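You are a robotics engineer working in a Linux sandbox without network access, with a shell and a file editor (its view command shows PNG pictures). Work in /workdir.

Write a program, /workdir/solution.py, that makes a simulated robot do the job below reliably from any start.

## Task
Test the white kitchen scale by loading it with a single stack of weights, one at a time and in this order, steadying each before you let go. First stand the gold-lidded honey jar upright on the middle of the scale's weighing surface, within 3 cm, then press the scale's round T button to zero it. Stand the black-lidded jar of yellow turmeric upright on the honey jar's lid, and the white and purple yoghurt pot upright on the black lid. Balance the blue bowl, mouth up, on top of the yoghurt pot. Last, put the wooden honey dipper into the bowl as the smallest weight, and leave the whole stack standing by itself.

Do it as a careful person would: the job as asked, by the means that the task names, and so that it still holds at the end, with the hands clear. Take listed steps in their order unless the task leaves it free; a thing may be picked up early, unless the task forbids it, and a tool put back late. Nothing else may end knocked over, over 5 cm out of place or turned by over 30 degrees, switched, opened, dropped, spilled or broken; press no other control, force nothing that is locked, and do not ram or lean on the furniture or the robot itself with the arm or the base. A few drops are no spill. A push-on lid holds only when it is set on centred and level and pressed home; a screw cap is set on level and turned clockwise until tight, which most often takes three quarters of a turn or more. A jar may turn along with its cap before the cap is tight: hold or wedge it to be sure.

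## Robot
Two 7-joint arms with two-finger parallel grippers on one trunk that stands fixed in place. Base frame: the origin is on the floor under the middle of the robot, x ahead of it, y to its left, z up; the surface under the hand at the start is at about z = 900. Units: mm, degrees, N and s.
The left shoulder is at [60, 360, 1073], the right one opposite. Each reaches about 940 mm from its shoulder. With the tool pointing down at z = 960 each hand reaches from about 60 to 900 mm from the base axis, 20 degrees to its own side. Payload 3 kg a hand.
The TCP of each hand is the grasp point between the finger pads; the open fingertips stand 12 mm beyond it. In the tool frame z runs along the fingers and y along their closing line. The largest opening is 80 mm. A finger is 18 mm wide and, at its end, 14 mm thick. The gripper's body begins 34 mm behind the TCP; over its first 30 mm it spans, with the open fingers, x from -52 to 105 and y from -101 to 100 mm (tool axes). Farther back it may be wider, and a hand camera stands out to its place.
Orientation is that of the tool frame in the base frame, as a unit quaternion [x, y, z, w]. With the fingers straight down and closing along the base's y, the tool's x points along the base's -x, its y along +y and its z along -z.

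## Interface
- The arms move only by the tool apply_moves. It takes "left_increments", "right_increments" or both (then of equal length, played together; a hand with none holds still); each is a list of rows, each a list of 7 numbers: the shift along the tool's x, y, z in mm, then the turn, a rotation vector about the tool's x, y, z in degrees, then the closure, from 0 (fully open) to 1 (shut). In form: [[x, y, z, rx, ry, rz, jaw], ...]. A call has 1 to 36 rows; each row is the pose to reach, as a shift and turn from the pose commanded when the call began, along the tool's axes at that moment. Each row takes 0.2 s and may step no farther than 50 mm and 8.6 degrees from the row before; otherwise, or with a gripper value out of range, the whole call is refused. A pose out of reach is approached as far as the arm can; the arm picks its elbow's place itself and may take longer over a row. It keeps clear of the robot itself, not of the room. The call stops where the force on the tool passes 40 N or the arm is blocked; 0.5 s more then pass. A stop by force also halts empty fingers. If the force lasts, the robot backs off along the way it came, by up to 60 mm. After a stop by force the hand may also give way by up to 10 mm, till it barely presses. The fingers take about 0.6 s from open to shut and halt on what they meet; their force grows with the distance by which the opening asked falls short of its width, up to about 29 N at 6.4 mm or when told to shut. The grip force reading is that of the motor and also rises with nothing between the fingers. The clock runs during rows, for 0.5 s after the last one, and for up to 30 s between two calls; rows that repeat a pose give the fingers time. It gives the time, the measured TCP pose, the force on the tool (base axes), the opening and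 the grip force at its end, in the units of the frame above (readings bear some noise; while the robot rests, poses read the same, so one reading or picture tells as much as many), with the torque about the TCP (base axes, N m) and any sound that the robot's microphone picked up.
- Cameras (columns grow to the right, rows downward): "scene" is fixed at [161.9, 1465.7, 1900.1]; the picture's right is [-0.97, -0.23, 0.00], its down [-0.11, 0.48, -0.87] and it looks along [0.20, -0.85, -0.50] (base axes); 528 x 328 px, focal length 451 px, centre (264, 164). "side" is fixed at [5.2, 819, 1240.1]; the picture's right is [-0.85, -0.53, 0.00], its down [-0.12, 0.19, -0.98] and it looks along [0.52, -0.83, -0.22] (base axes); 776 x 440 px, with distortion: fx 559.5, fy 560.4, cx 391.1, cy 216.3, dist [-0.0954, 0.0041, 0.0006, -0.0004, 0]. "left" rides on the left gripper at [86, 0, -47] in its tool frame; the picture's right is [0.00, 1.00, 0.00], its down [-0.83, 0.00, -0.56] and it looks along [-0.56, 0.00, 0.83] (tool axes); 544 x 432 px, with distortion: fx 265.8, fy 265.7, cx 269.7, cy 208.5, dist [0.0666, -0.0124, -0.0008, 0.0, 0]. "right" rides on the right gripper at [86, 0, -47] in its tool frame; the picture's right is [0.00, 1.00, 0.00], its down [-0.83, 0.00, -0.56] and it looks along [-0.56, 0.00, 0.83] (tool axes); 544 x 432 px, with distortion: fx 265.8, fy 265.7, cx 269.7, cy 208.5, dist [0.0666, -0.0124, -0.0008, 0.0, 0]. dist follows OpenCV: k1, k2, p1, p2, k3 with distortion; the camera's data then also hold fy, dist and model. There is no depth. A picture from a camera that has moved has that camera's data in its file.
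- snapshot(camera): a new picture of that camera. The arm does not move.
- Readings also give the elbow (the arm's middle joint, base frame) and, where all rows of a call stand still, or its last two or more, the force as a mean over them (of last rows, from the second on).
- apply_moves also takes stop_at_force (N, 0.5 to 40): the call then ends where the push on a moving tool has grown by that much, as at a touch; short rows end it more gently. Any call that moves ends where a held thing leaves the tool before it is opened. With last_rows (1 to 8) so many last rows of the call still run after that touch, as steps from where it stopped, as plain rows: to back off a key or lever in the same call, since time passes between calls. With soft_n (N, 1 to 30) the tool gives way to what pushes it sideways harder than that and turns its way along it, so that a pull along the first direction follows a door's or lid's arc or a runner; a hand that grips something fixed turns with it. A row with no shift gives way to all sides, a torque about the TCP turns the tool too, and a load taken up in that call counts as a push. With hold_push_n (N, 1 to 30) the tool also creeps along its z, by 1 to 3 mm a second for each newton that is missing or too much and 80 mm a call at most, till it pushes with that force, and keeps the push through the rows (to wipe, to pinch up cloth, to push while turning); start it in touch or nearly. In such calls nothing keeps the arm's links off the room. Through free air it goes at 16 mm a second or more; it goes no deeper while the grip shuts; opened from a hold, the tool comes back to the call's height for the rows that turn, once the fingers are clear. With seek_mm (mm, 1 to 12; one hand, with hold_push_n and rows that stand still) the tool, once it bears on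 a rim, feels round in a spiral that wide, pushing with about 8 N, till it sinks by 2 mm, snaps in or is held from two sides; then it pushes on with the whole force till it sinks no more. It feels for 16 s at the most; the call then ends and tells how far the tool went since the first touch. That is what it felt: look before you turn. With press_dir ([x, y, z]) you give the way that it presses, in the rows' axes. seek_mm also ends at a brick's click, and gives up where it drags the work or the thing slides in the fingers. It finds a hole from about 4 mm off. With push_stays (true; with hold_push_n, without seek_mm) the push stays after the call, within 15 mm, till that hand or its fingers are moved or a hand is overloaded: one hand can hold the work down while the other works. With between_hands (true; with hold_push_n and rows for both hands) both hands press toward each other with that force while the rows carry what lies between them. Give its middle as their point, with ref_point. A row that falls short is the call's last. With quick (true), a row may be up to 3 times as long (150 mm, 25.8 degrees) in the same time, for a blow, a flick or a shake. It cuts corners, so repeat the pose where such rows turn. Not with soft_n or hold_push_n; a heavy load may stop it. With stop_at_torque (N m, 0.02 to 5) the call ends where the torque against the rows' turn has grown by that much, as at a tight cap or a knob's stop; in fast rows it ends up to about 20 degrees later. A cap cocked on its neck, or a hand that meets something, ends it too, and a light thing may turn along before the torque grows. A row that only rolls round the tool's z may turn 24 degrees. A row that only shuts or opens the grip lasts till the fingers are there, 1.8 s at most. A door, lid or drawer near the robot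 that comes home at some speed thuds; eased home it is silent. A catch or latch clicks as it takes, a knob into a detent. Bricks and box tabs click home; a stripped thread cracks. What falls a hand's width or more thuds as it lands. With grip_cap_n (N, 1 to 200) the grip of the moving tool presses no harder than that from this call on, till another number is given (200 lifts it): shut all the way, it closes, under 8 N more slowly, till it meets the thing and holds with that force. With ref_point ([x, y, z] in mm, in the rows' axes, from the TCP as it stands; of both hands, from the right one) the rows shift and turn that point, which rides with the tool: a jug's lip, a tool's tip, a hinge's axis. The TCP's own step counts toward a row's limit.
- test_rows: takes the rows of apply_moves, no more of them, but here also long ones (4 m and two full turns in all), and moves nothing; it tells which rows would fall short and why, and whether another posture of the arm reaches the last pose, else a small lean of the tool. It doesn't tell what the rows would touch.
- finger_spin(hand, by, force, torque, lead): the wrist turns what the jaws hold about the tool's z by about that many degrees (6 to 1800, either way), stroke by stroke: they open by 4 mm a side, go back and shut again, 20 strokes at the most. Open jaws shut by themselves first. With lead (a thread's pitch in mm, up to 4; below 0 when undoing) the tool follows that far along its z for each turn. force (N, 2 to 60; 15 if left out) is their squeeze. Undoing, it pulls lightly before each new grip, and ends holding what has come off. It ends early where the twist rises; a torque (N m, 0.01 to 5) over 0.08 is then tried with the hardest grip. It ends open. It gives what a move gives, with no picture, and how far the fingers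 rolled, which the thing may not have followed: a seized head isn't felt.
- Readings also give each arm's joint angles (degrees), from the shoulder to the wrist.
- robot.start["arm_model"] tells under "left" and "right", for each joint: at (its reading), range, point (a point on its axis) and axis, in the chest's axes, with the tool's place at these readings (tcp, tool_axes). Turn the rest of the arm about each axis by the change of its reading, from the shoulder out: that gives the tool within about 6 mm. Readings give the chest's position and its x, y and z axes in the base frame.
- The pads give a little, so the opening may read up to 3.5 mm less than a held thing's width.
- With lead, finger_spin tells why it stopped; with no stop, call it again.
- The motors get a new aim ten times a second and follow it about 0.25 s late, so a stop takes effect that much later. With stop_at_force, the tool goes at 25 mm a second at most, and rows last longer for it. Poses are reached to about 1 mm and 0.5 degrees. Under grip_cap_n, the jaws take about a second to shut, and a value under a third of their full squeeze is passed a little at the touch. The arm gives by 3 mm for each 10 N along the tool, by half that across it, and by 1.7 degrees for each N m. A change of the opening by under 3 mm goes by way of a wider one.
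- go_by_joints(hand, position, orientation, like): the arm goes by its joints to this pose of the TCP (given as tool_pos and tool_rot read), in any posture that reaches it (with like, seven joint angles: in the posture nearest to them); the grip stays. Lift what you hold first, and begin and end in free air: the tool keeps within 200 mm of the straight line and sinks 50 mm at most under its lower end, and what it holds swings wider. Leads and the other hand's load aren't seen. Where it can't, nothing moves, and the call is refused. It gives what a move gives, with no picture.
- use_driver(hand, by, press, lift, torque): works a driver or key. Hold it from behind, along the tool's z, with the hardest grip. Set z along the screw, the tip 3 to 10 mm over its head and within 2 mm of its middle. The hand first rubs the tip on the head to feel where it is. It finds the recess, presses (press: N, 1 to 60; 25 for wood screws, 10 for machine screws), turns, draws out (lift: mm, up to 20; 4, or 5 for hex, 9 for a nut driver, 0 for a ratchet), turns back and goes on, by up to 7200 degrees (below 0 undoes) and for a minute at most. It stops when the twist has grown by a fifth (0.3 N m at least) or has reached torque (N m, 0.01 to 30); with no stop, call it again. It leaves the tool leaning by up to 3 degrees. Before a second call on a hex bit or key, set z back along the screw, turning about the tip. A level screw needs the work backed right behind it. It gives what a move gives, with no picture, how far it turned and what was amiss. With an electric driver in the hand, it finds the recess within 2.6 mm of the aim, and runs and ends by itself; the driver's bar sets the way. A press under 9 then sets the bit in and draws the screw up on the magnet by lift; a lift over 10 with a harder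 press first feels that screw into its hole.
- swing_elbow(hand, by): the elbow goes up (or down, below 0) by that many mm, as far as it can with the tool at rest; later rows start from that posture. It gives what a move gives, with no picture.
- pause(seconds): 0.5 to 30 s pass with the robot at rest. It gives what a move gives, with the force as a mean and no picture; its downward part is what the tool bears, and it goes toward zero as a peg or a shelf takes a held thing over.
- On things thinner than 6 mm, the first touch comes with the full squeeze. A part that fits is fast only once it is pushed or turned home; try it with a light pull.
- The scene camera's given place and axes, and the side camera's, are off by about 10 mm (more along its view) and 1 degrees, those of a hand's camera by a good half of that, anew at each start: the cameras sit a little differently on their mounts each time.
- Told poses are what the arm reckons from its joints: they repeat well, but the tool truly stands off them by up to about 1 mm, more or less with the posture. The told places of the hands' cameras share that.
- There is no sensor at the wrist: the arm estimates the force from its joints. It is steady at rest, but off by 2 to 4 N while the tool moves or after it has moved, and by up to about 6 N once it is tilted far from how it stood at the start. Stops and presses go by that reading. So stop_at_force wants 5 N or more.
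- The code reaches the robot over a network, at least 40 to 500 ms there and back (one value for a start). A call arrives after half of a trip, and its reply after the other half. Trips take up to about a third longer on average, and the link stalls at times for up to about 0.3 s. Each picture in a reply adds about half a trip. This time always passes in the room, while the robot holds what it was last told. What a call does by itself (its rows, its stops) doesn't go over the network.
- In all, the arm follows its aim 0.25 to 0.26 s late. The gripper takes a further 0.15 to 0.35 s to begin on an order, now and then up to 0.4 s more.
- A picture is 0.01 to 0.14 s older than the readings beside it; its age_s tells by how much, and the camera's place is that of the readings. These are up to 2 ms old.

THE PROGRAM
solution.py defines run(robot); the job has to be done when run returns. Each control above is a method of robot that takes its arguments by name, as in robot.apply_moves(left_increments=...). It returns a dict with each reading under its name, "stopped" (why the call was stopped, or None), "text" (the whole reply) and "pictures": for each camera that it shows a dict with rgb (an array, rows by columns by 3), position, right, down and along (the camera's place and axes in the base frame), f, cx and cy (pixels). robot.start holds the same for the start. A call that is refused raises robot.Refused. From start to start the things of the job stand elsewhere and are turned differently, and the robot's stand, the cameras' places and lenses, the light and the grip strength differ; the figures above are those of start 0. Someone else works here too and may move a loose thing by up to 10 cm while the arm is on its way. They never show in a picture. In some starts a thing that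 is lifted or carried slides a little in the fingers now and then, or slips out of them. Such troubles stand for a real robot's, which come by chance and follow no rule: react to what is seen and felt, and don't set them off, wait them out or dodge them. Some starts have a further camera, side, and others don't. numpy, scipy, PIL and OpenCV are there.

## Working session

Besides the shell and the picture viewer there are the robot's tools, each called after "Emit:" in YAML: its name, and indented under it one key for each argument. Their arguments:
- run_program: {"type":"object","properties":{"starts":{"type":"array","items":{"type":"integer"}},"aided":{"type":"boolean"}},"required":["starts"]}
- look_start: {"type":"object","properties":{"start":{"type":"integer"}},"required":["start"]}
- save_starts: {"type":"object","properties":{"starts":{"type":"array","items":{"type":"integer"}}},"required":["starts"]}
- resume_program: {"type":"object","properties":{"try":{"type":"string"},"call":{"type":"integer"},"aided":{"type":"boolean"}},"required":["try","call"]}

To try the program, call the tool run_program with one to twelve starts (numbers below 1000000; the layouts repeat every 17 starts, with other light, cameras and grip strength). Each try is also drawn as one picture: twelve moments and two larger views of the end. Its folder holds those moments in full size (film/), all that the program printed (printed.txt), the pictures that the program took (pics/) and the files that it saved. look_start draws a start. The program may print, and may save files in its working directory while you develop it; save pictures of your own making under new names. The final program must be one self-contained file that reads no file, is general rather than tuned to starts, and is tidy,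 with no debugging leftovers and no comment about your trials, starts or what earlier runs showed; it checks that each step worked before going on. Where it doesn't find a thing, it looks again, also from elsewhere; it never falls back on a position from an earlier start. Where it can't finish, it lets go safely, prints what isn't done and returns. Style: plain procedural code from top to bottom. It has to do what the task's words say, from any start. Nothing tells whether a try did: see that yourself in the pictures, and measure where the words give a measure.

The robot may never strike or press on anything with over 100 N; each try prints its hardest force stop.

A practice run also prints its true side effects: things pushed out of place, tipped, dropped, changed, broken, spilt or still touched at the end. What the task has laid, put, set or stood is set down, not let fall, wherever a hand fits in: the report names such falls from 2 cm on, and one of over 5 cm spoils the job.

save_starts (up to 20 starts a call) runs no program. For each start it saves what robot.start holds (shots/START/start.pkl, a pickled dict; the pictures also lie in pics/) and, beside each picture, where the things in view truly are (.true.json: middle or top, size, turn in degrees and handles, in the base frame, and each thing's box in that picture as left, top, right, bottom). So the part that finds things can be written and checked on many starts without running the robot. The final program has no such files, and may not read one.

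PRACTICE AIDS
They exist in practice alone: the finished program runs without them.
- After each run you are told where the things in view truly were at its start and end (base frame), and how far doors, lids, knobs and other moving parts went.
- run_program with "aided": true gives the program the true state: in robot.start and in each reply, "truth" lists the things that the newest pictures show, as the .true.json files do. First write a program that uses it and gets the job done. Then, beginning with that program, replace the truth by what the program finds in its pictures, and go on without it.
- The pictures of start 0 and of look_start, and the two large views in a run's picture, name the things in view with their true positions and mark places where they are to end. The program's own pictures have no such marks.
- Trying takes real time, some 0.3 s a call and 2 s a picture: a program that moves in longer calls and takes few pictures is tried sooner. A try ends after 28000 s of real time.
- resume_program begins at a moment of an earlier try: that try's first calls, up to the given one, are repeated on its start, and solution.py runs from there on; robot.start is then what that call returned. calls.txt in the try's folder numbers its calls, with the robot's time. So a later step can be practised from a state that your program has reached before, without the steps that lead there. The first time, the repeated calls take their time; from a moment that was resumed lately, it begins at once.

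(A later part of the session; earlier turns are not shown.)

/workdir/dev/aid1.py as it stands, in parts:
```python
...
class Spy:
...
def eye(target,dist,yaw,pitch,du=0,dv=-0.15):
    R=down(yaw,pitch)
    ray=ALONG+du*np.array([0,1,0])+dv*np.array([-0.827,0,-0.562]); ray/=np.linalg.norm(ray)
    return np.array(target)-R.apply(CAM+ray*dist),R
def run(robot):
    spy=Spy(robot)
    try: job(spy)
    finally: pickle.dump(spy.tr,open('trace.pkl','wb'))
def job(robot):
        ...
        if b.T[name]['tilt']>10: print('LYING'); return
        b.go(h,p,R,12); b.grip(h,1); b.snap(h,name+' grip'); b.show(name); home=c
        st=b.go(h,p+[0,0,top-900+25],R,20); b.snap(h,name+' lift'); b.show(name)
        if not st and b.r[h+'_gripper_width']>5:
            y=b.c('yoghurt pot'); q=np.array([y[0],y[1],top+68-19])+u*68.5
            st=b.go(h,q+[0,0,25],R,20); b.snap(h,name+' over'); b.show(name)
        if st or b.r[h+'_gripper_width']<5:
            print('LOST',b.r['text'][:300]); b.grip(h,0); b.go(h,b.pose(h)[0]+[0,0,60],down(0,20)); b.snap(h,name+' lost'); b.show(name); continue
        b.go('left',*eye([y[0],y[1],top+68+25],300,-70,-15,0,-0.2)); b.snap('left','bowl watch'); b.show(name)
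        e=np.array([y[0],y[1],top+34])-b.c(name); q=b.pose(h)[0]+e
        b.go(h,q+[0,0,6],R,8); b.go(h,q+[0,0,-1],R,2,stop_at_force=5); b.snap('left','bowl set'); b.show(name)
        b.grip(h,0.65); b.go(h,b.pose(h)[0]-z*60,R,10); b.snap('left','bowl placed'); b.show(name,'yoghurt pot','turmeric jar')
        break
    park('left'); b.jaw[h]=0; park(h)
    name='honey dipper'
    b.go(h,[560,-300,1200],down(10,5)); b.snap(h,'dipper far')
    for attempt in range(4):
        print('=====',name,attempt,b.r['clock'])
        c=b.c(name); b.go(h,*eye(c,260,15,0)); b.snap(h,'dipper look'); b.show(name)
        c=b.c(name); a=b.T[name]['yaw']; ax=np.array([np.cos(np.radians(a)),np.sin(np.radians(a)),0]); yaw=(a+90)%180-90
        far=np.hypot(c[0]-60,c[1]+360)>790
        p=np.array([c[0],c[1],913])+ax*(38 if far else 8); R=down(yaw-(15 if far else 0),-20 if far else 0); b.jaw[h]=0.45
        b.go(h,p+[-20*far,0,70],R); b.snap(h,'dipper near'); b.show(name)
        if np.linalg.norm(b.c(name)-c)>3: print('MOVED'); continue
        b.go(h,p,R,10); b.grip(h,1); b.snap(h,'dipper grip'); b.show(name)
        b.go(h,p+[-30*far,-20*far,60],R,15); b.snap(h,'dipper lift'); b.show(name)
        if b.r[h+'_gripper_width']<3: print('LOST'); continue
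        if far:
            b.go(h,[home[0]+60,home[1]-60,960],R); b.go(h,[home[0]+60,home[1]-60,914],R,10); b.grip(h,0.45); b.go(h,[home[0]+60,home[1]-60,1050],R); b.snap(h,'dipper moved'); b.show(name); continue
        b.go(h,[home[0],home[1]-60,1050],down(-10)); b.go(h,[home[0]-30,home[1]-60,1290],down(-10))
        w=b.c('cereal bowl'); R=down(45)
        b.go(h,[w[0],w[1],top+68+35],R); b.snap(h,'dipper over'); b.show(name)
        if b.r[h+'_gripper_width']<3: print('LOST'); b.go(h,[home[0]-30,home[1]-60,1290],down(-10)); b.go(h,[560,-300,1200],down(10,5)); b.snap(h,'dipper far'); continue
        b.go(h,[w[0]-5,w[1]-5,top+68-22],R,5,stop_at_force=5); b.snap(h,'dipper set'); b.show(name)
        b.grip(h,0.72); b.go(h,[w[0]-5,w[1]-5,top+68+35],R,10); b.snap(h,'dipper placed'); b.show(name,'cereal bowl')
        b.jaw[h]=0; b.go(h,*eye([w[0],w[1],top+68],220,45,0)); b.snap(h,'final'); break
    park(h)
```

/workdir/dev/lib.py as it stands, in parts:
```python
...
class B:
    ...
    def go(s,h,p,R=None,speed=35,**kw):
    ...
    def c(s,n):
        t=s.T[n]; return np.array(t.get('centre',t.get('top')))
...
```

Emit:
run_program:
  starts: [0,15]
  aided: true

```text
start 0: the program ran to its end; ended at 243 s after 153 calls; force stops 0; side effects: none; picture: runs/005_start0/film.png
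truly, at the start (base frame, mm): honey jar middle [367.0, -266.0, 948.0], turned 114.0 degrees; kitchen scale pan top [438.0, 0.0, 918.0], turned -90.0 degrees; kitchen scale tare button middle [334.0, -55.0, 919.0], slid to -0.0 (shut 0.0, open 2.0); turmeric jar middle [578.0, 158.0, 943.0], turned -170.0 degrees; lid middle [367.0, -266.0, 992.0], turned 114.0 degrees; yoghurt pot middle [336.0, 325.0, 934.0], turned -123.0 degrees; black jar lid middle [578.0, 158.0, 982.0], turned -170.0 degrees; cereal bowl middle [500.0, -233.0, 934.0], turned -90.0 degrees; honey dipper middle [777.0, -148.0, 908.0], turned -132.0 degrees; wooden spoon middle [630.0, 315.0, 908.0], turned 2.0 degrees; cooktop plus key middle [528.0, 426.0, 958.0], slid to -0.0 (shut 0.0, open 2.0); dried flower middle [743.0, 125.0, 922.0], turned -90.0 degrees; cooktop minus key middle [528.0, 477.0, 958.0], slid to -0.0 (shut 0.0, open 2.0); dried flower middle [694.0, 104.0, 921.0], turned -90.0 degrees; glass mug middle [740.0, -12.0, 969.0], turned -90.0 degrees; steel saucepan middle [680.0, 607.0, 1020.0], turned 106.0 degrees
truly, at the end (base frame, mm): honey jar middle [437.0, -1.0, 966.0], turned 114.0 degrees; kitchen scale pan top [438.0, 0.0, 918.0], turned -90.0 degrees; kitchen scale tare button middle [334.0, -55.0, 919.0], slid to -0.0 (shut 0.0, open 2.0); turmeric jar middle [438.0, 0.0, 1060.0], turned -170.0 degrees; lid middle [437.0, -1.0, 1010.0], turned 114.0 degrees; yoghurt pot middle [438.0, 0.0, 1141.0], turned -122.0 degrees; black jar lid middle [438.0, 0.0, 1099.0], turned -170.0 degrees; cereal bowl middle [438.0, 1.0, 1208.0], turned -88.0 degrees; honey dipper middle [437.0, 1.0, 1204.0], turned -134.0 degrees; cooktop plus key middle [528.0, 426.0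, 958.0], slid to -0.0 (shut 0.0, open 2.0); cooktop minus key middle [528.0, 477.0, 958.0], slid to -0.0 (shut 0.0, open 2.0); tea strainer middle [515.0, -500.0, 924.0], turned 82.0 degrees; cooktop power key middle [528.0, 611.0, 958.0], slid to -0.0 (shut 0.0, open 2.0)
truly, parts that move: kitchen scale tare button slides from 0 (shut) to 2 (open) mm: -0 at the start, -0 to 1.5 on the way, -0 at the end; cooktop plus key slides from 0 (shut) to 2 (open) mm: -0 at the start, -0 to -0 on the way, -0 at the end; cooktop minus key slides from 0 (shut) to 2 (open) mm: -0 at the start, -0 to -0 on the way, -0 at the end; cooktop power key slides from 0 (shut) to 2 (open) mm: -0 at the start, -0 to -0 on the way, -0 at the end; top drawer unit drawer slides from 0 (shut) to 475 (open) mm: 0 at the start, 0 to 0 on the way, 0 at the end; second drawer unit drawer slides from 0 (shut) to 475 (open) mm: 0 at the start, 0 to 0 on the way, 0 at the end
0, 934.0] yaw -122.0 tilt 0 [900.0, 967.0] 
grip left 1 62.8 29.6 [-0.2, -0.8, -1.3] None
    yoghurt pot [326.0, 389.0, 934.0] yaw -122.0 tilt 0 [900.0, 967.0] 
    yoghurt pot [326.0, 389.0, 1164.0] yaw -123.0 tilt 0 [1130.0, 1198.0] 
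w 62.8
    yoghurt pot [439.0, 0.0, 1165.0] yaw -122.0 tilt 0 [1131.0, 1199.0] 
w 62.8
go left [ 438.    0. 1149.] -> [ 438.3    0.1 1159.6] ang 0.1 stopped in row 11 (left hand): the force on the tool changed by as much as was asked; the commanded pose now lies on the row's line, as far along as the tool got [-1.9, -1.2, -0.5]
    yoghurt pot [438.0, 0.0, 1140.0] yaw -122.0 tilt 0 [1107.0, 1174.0] 
grip left 0 79.8 0.0 [-2.1, -1.1, -1.2] None
    yoghurt pot [438.0, 0.0, 1141.0] yaw -122.0 tilt 0 [1107.0, 1174.0] 
===== cereal bowl 0 167.8
grip right 1 11.0 28.8 [0.7, -0.1, 0.1] None
    cereal bowl [499.0, -230.0, 934.0] yaw -89.0 tilt 0 [900.0, 969.0] 
go right [ 471.1 -295.1 1247. ] -> [ 469.  -295.7 1247.3] ang 0.3 None [-0.9, 0.1, -3.7]
    cereal bowl [497.0, -231.0, 1233.0] yaw -88.0 tilt 1 [1198.0, 1269.0] 
    cereal bowl [438.0, 2.0, 1231.0] yaw -89.0 tilt 1 [1196.0, 1266.0] 
    cereal bowl [438.0, 2.0, 1231.0] yaw -88.0 tilt 1 [1196.0, 1266.0] 
go right [ 410.3  -63.9 1220.7] -> [ 410.6  -63.9 1222.5] ang 0.3 stopped in row 6 (right hand): the force on the tool changed by as much as was asked; the commanded pose now lies on the row's line, as far along as the tool got [-0.3, 1.6, -0.4]
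    cereal bowl [437.0, 1.0, 1209.0] yaw -88.0 tilt 1 [1173.0, 1244.0] 
grip right 0.65 28.1 0.1 [1.1, 0.2, 0.9] None
    cereal bowl [438.0, 1.0, 1208.0] yaw -88.0 tilt 0 [1174.0, 1242.0] 
    yoghurt pot [438.0, 0.0, 1141.0] yaw -122.0 tilt 0 [1107.0, 1174.0] 
    turmeric jar [438.0, 0.0, 1060.0] yaw -170.0 tilt 0 [1017.0, 1103.0] 
===== honey dipper 0 207.5
    honey dipper [777.0, -148.0, 908.0] yaw -132.0 tilt 6 [892.0, 924.0] 
    honey dipper [777.0, -148.0, 908.0] yaw -132.0 tilt 6 [892.0, 924.0] 
grip right 1 8.1 28.7 [-1.2, -0.5, 0.5] None
    honey dipper [777.0, -147.0, 909.0] yaw -132.0 tilt 8 [892.0, 925.0] 
    honey dipper [776.0, -147.0, 969.0] yaw -132.0 tilt 8 [952.0, 985.0] 
    honey dipper [443.0, 7.0, 1271.0] yaw -135.0 tilt 9 [1254.0, 1287.0] 
    honey dipper [438.0, 2.0, 1216.0] yaw -135.0 tilt 8 [1199.0, 1232.0] 
grip right 0.72 22.1 0.0 [1.2, 1.5, 0.3] None
    honey dipper [437.0, 1.0, 1204.0] yaw -134.0 tilt 8 [1190.0, 1219.0] 
    cereal bowl [438.0, 1.0, 1208.0] yaw -88.0 tilt 0 [1174.0, 1242.0]

start 15: the program ran to its end; ended at 260 s after 167 calls; force stops 0; side effects: none; picture: runs/005_start15/film.png
truly, at the start (base frame, mm): honey jar middle [505.0, -195.0, 948.0], turned -47.0 degrees; kitchen scale pan top [588.0, 50.0, 918.0], turned -90.0 degrees; kitchen scale tare button middle [484.0, -5.0, 919.0], slid to -0.0 (shut 0.0, open 2.0); turmeric jar middle [614.0, 209.0, 943.0], turned -57.0 degrees; lid middle [505.0, -195.0, 992.0], turned -47.0 degrees; yoghurt pot middle [430.0, 308.0, 934.0], turned 109.0 degrees; black jar lid middle [614.0, 209.0, 982.0], turned -57.0 degrees; cereal bowl middle [650.0, -183.0, 934.0], turned -90.0 degrees; honey dipper middle [927.0, -98.0, 908.0],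 turned -132.0 degrees; tea strainer middle [665.0, -450.0, 924.0], turned 82.0 degrees; kitchen scale middle [570.0, 50.0, 909.0], turned -90.0 degrees; cooktop plus key middle [678.0, 476.0, 958.0], slid to -0.0 (shut 0.0, open 2.0); cooktop minus key middle [678.0, 527.0, 958.0], slid to -0.0 (shut 0.0, open 2.0); glass mug middle [798.0, -450.0, 961.0], turned -125.0 degrees; wooden spoon middle [780.0, 365.0, 908.0], turned 2.0 degrees
truly, at the end (base frame, mm): honey jar middle [588.0, 50.0, 966.0], turned -47.0 degrees; kitchen scale pan top [588.0, 50.0, 918.0], turned -90.0 degrees; kitchen scale tare button middle [484.0, -5.0, 919.0], slid to -0.0 (shut 0.0, open 2.0); turmeric jar middle [588.0, 51.0, 1060.0], turned 4.0 degrees; lid middle [588.0, 50.0, 1010.0], turned -47.0 degrees; yoghurt pot middle [588.0, 49.0, 1141.0], turned 109.0 degrees; black jar lid middle [588.0, 51.0, 1099.0], turned 4.0 degrees; cereal bowl middle [589.0, 50.0, 1208.0], turned -88.0 degrees; honey dipper middle [589.0, 50.0, 1204.0], turned -134.0 degrees
truly, parts that move: kitchen scale tare button slides from 0 (shut) to 2 (open) mm: -0 at the start, -0 to 1.6 on the way, -0 at the end; cooktop plus key slides from 0 (shut) to 2 (open) mm: -0 at the start, -0 to -0 on the way, -0 at the end; cooktop minus key slides from 0 (shut) to 2 (open) mm: -0 at the start, -0 to -0 on the way, -0 at the end; top drawer unit drawer slides from 0 (shut) to 475 (open) mm: 0 at the start, 0 to 0 on the way, 0 at the end; second drawer unit drawer slides from 0 (shut) to 475 (open) mm: 0 at the start, 0 to 0 on the way, 0 at the end; pan cupboard drawer slides from 0 (shut) to 475 (open) mm: 0 at the start, 0 to 0 on the way, 0 at the end
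0, -140.0, 934.0] yaw -88.0 tilt 0 [900.0, 969.0] 
    cereal bowl [685.0, -141.0, 1234.0] yaw -88.0 tilt 1 [1199.0, 1269.0] 
    cereal bowl [586.0, 50.0, 1234.0] yaw -88.0 tilt 1 [1198.0, 1270.0] 
go left [ 557.6  132.6 1479.6] -> [ 552.2  140.3 1474.3] ang 2.0 None [0.3, 0.0, -0.4]
    cereal bowl [587.0, 50.0, 1234.0] yaw -88.0 tilt 1 [1198.0, 1270.0] 
go right [ 560.5  -14.6 1218.6] -> [ 560.8  -14.8 1221.5] ang 0.4 stopped in row 6 (right hand): the force on the tool changed by as much as was asked; the commanded pose now lies on the row's line, as far along as the tool got [-2.0, 0.6, -4.4]
    cereal bowl [588.0, 49.0, 1209.0] yaw -88.0 tilt 1 [1173.0, 1244.0] 
grip right 0.65 27.8 0.2 [-1.5, 1.9, -2.2] None
    cereal bowl [589.0, 50.0, 1208.0] yaw -88.0 tilt 0 [1174.0, 1242.0] 
    yoghurt pot [588.0, 49.0, 1141.0] yaw 109.0 tilt 0 [1107.0, 1174.0] 
    turmeric jar [588.0, 51.0, 1060.0] yaw 4.0 tilt 0 [1017.0, 1103.0] 
===== honey dipper 0 207.4
go right [ 901.3 -104.9 1095.3] -> [ 785.5 -172.  1129.6] ang 2.6 None [-0.6, 1.6, -2.0]
    honey dipper [927.0, -98.0, 908.0] yaw -132.0 tilt 6 [892.0, 924.0] 
    honey dipper [927.0, -98.0, 908.0] yaw -132.0 tilt 6 [892.0, 924.0] 
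go right [ 901.6 -126.2  913. ] -> [ 898.7 -127.2  916.8] ang 0.3 None [-2.3, 2.5, -0.7]
grip right 1 21.1 41.5 [-2.6, 2.6, -1.0] None
    honey dipper [933.0, -101.0, 909.0] yaw -142.0 tilt 5 [893.0, 924.0] 
    honey dipper [906.0, -120.0, 965.0] yaw -142.0 tilt 5 [949.0, 980.0] 
go right [ 748. -202.  914.] -> [ 747.9 -201.5  916. ] ang 0.3 None [-1.6, 1.9, 0.7]
grip right 0.45 44.0 0.1 [-1.5, 1.9, -3.8] None
    honey dipper [782.0, -175.0, 909.0] yaw -143.0 tilt 8 [892.0, 925.0] 
===== honey dipper 1 226.9
    honey dipper [782.0, -175.0, 909.0] yaw -143.0 tilt 8 [892.0, 925.0] 
    honey dipper [782.0, -175.0, 909.0] yaw -143.0 tilt 8 [892.0, 925.0] 
grip right 1 7.8 42.3 [-1.1, 2.0, -0.7] None
    honey dipper [782.0, -175.0, 909.0] yaw -143.0 tilt 8 [892.0, 925.0] 
    honey dipper [782.0, -175.0, 969.0] yaw -143.0 tilt 8 [953.0, 986.0] 
    honey dipper [594.0, 55.0, 1271.0] yaw -135.0 tilt 8 [1255.0, 1288.0] 
    honey dipper [590.0, 50.0, 1215.0] yaw -135.0 tilt 8 [1199.0, 1232.0] 
grip right 0.72 22.9 0.1 [-1.9, 1.6, -1.3] None
    honey dipper [589.0, 50.0, 1204.0] yaw -134.0 tilt 8 [1191.0, 1218.0] 
    cereal bowl [589.0, 50.0, 1208.0] yaw -88.0 tilt 0 [1174.0, 1242.0] 
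go right [ 582.4   43.4 1392.3] -> [ 582.8   43.3 1301.8] ang 0.3 None [-2.3, -0.1, -0.7]
```

```bash
cd /workdir; cat > dev/dist.py <<'E'
import sys,pickle,numpy as np
np.set_printoptions(precision=0,suppress=True)
JOB=['honey jar','turmeric jar','yoghurt pot','cereal bowl','honey dipper','kitchen scale pan']
for d in sys.argv[1:]:
    tr=pickle.load(open(d+'/trace.pkl','rb')); last={}; print('##',d, 'grip',max(r.get('right_grasp_force',0) for n,_,r in tr))
    rr=None; hist=[]
    for n,name,r in tr:
        if 'clock' in r: rr=r
        if r.get('stopped') and 'as was asked' not in r['stopped']: print('   stop',n,r['stopped'][:150],r.get('right_tool_pos'),r.get('left_tool_pos'))
        for t in r.get('truth',[]):
            k=t['name']
            if k not in JOB or rr is None: continue
            p=np.array(t.get('centre',t.get('top')))
            held=[h for h in('left','right') if rr[h+'_grasp_force']>5 and rr[h+'_gripper_width']>3 and np.linalg.norm(p-rr[h+'_tool_pos'])<110]
            if k in last:
                q,n0,h0,t0,c0=last[k]
                if not held and np.linalg.norm(p-q)>8:
                    print('  ',k,'calls',n0,n,'t',c0,rr['clock'],q,'->',p,'d',np.linalg.norm(p-q).round(),'yaw',t0.get('yaw'),t.get('yaw'),'tilt',t.get('tilt'),'washeld',bool(h0))
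                if held and h0:
                    from scipy.spatial.transform import Rotation as Rot
                    h=held[0]; loc=Rot.from_quat(rr[h+'_tool_rot']).inv().apply(p-rr[h+'_tool_pos'])
                    if np.linalg.norm(loc-h0[1])>3.5: print('   slide',k,n0,n,h0[1],loc,'tilt',t0['tilt'],t['tilt'],'w',rr[h+'_gripper_width'])
            if held:
                from scipy.spatial.transform import Rotation as Rot
                h=held[0]; held=[h,Rot.from_quat(rr[h+'_tool_rot']).inv().apply(p-rr[h+'_tool_pos'])]
            last[k]=(p,n,held,t,rr['clock'])
E
python3 dev/dist.py runs/005_start0 runs/005_start15; grep -h '^go' runs/005_start*/printed.txt | grep -v 'as was asked' | cut -c1-150
```

```text
## runs/005_start0 grip 29.8
go right [ 471.1 -295.1 1247. ] -> [ 469.  -295.7 1247.3] ang 0.3 None [-0.9, 0.1, -3.7]
go right [ 350 -400 1290] -> [ 350.  -401.2 1287.9] ang 0.3 None [-1.6, -0.8, -2.3]
go right [ 350 -400 1290] -> [ 349.4 -399.3 1292.1] ang 0.3 None [-2.7, 0.5, 0.5]
go left [ 350  400 1290] -> [ 349.3  399.6 1292.5] ang 0.3 None [0.7, -1.0, 0.0]
go left [ 588.   50. 1184.] -> [ 586.5   48.7 1184.8] ang 0.5 None [-0.3, 0.0, -2.3]
go right [ 727.5 -192.5 1148.2] -> [ 720.  -197.5 1139.9] ang 2.6 None [-1.7, 1.4, -0.1]
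go left [ 557.6  132.6 1479.6] -> [ 552.2  140.3 1474.3] ang 2.0 None [0.3, 0.0, -0.4]
go right [ 901.3 -104.9 1095.3] -> [ 785.5 -172.  1129.6] ang 2.6 None [-0.6, 1.6, -2.0]
go right [ 901.6 -126.2  913. ] -> [ 898.7 -127.2  916.8] ang 0.3 None [-2.3, 2.5, -0.7]
go right [ 748. -202.  914.] -> [ 747.9 -201.5  916. ] ang 0.3 None [-1.6, 1.9, 0.7]
go right [ 582.4   43.4 1392.3] -> [ 582.8   43.3 1301.8] ang 0.3 None [-2.3, -0.1, -0.7]Traceback (most recent call last):
  File "/workdir/dev/dist.py", line 22, in <module>
    if np.linalg.norm(loc-h0[1])>3.5: print('   slide',k,n0,n,h0[1],loc,'tilt',t0['tilt'],t['tilt'],'w',rr[h+'_gripper_width'])
                                                                               ~~^^^^^^^^
KeyError: 'tilt'
```

View /workdir/runs/005_start15/film.png

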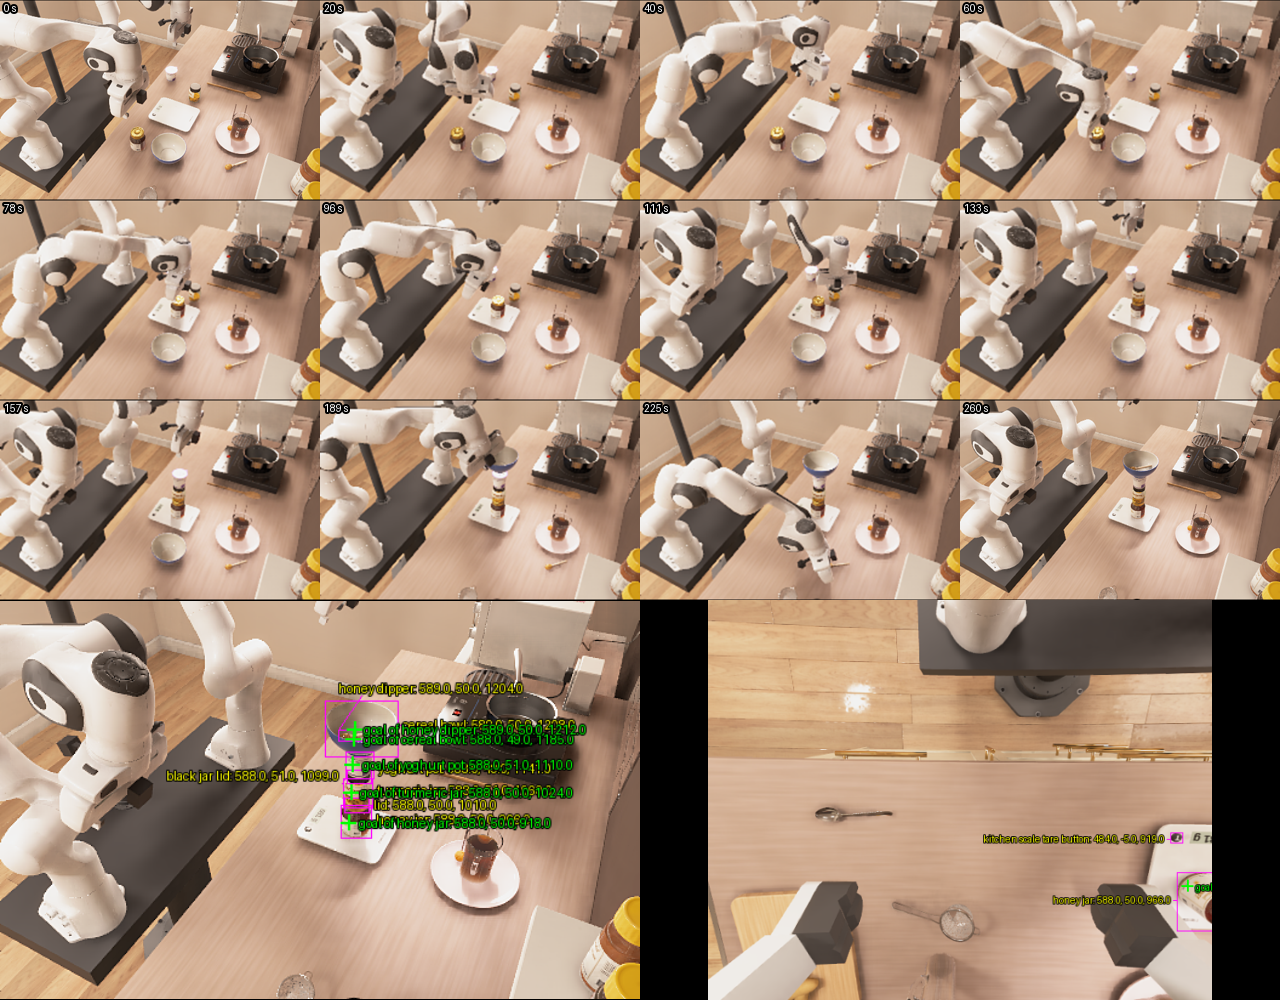

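```bash
cd /workdir; sed -i "s/held=\[h for h in('left','right') if /held=[h for h in('left','right') if 'tilt' in t and /" dev/dist.py; python3 dev/dist.py runs/005_start0 runs/005_start15
python3 - <<'E'
s=open('/workdir/dev/aid1.py').read()
s=s.replace("    spy=Spy(robot)\n","    spy=Spy(robot); sys.stdout=open('out.txt','w',buffering=1)\n")
s=s.replace("c=b.c(name); b.go(h,*eye(c,260,15,0)); b.snap","c=b.c(name); b.go(h,*eye(c,240,15,-12,0,0)); b.snap")
s=s.replace("b.go(h,*eye([w[0],w[1],top+68],220,45,0))","b.go(h,*eye([w[0],w[1],top+68],200,45,-15))")
s=s.replace("eye([y[0],y[1],top+68+25],300,-70,-15,0,-0.2)","eye([y[0],y[1],top+68+25],300,-60,-25,0,-0.2)")
open('/workdir/dev/aid1.py','w').write(s)
E
```

```text
## runs/005_start0 grip 29.8
   yoghurt pot calls 87 88 t 135.5 137.6 [336. 325. 934.] -> [326. 389. 934.] d 65.0 yaw -123.0 -122.0 tilt 0 washeld False
   slide cereal bowl 145 146 [-1. -0. 67.] [-7. -0. 12.] tilt 0 0 w 8.1
   honey dipper calls 147 148 t 232.4 233.9 [ 438.    2. 1216.] -> [ 437.    1. 1204.] d 12.0 yaw -135.0 -134.0 tilt 8 washeld True
## runs/005_start15 grip 42.5
   cereal bowl calls 107 108 t 164.9 167.5 [ 650. -183.  934.] -> [ 688. -142.  934.] d 56.0 yaw -90.0 -90.0 tilt 0 washeld False
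   slide yoghurt pot 123 124 [  1.  33. 104.] [  3.  36. 100.] tilt 0 0 w 10.7
   slide cereal bowl 159 160 [-0. -0. 68.] [-7.  1. 12.] tilt 0 0 w 7.8
   honey dipper calls 161 162 t 249.7 251.1 [ 590.   50. 1215.] -> [ 589.   50. 1204.] d 11.0 yaw -135.0 -134.0 tilt 8 washeld True
```

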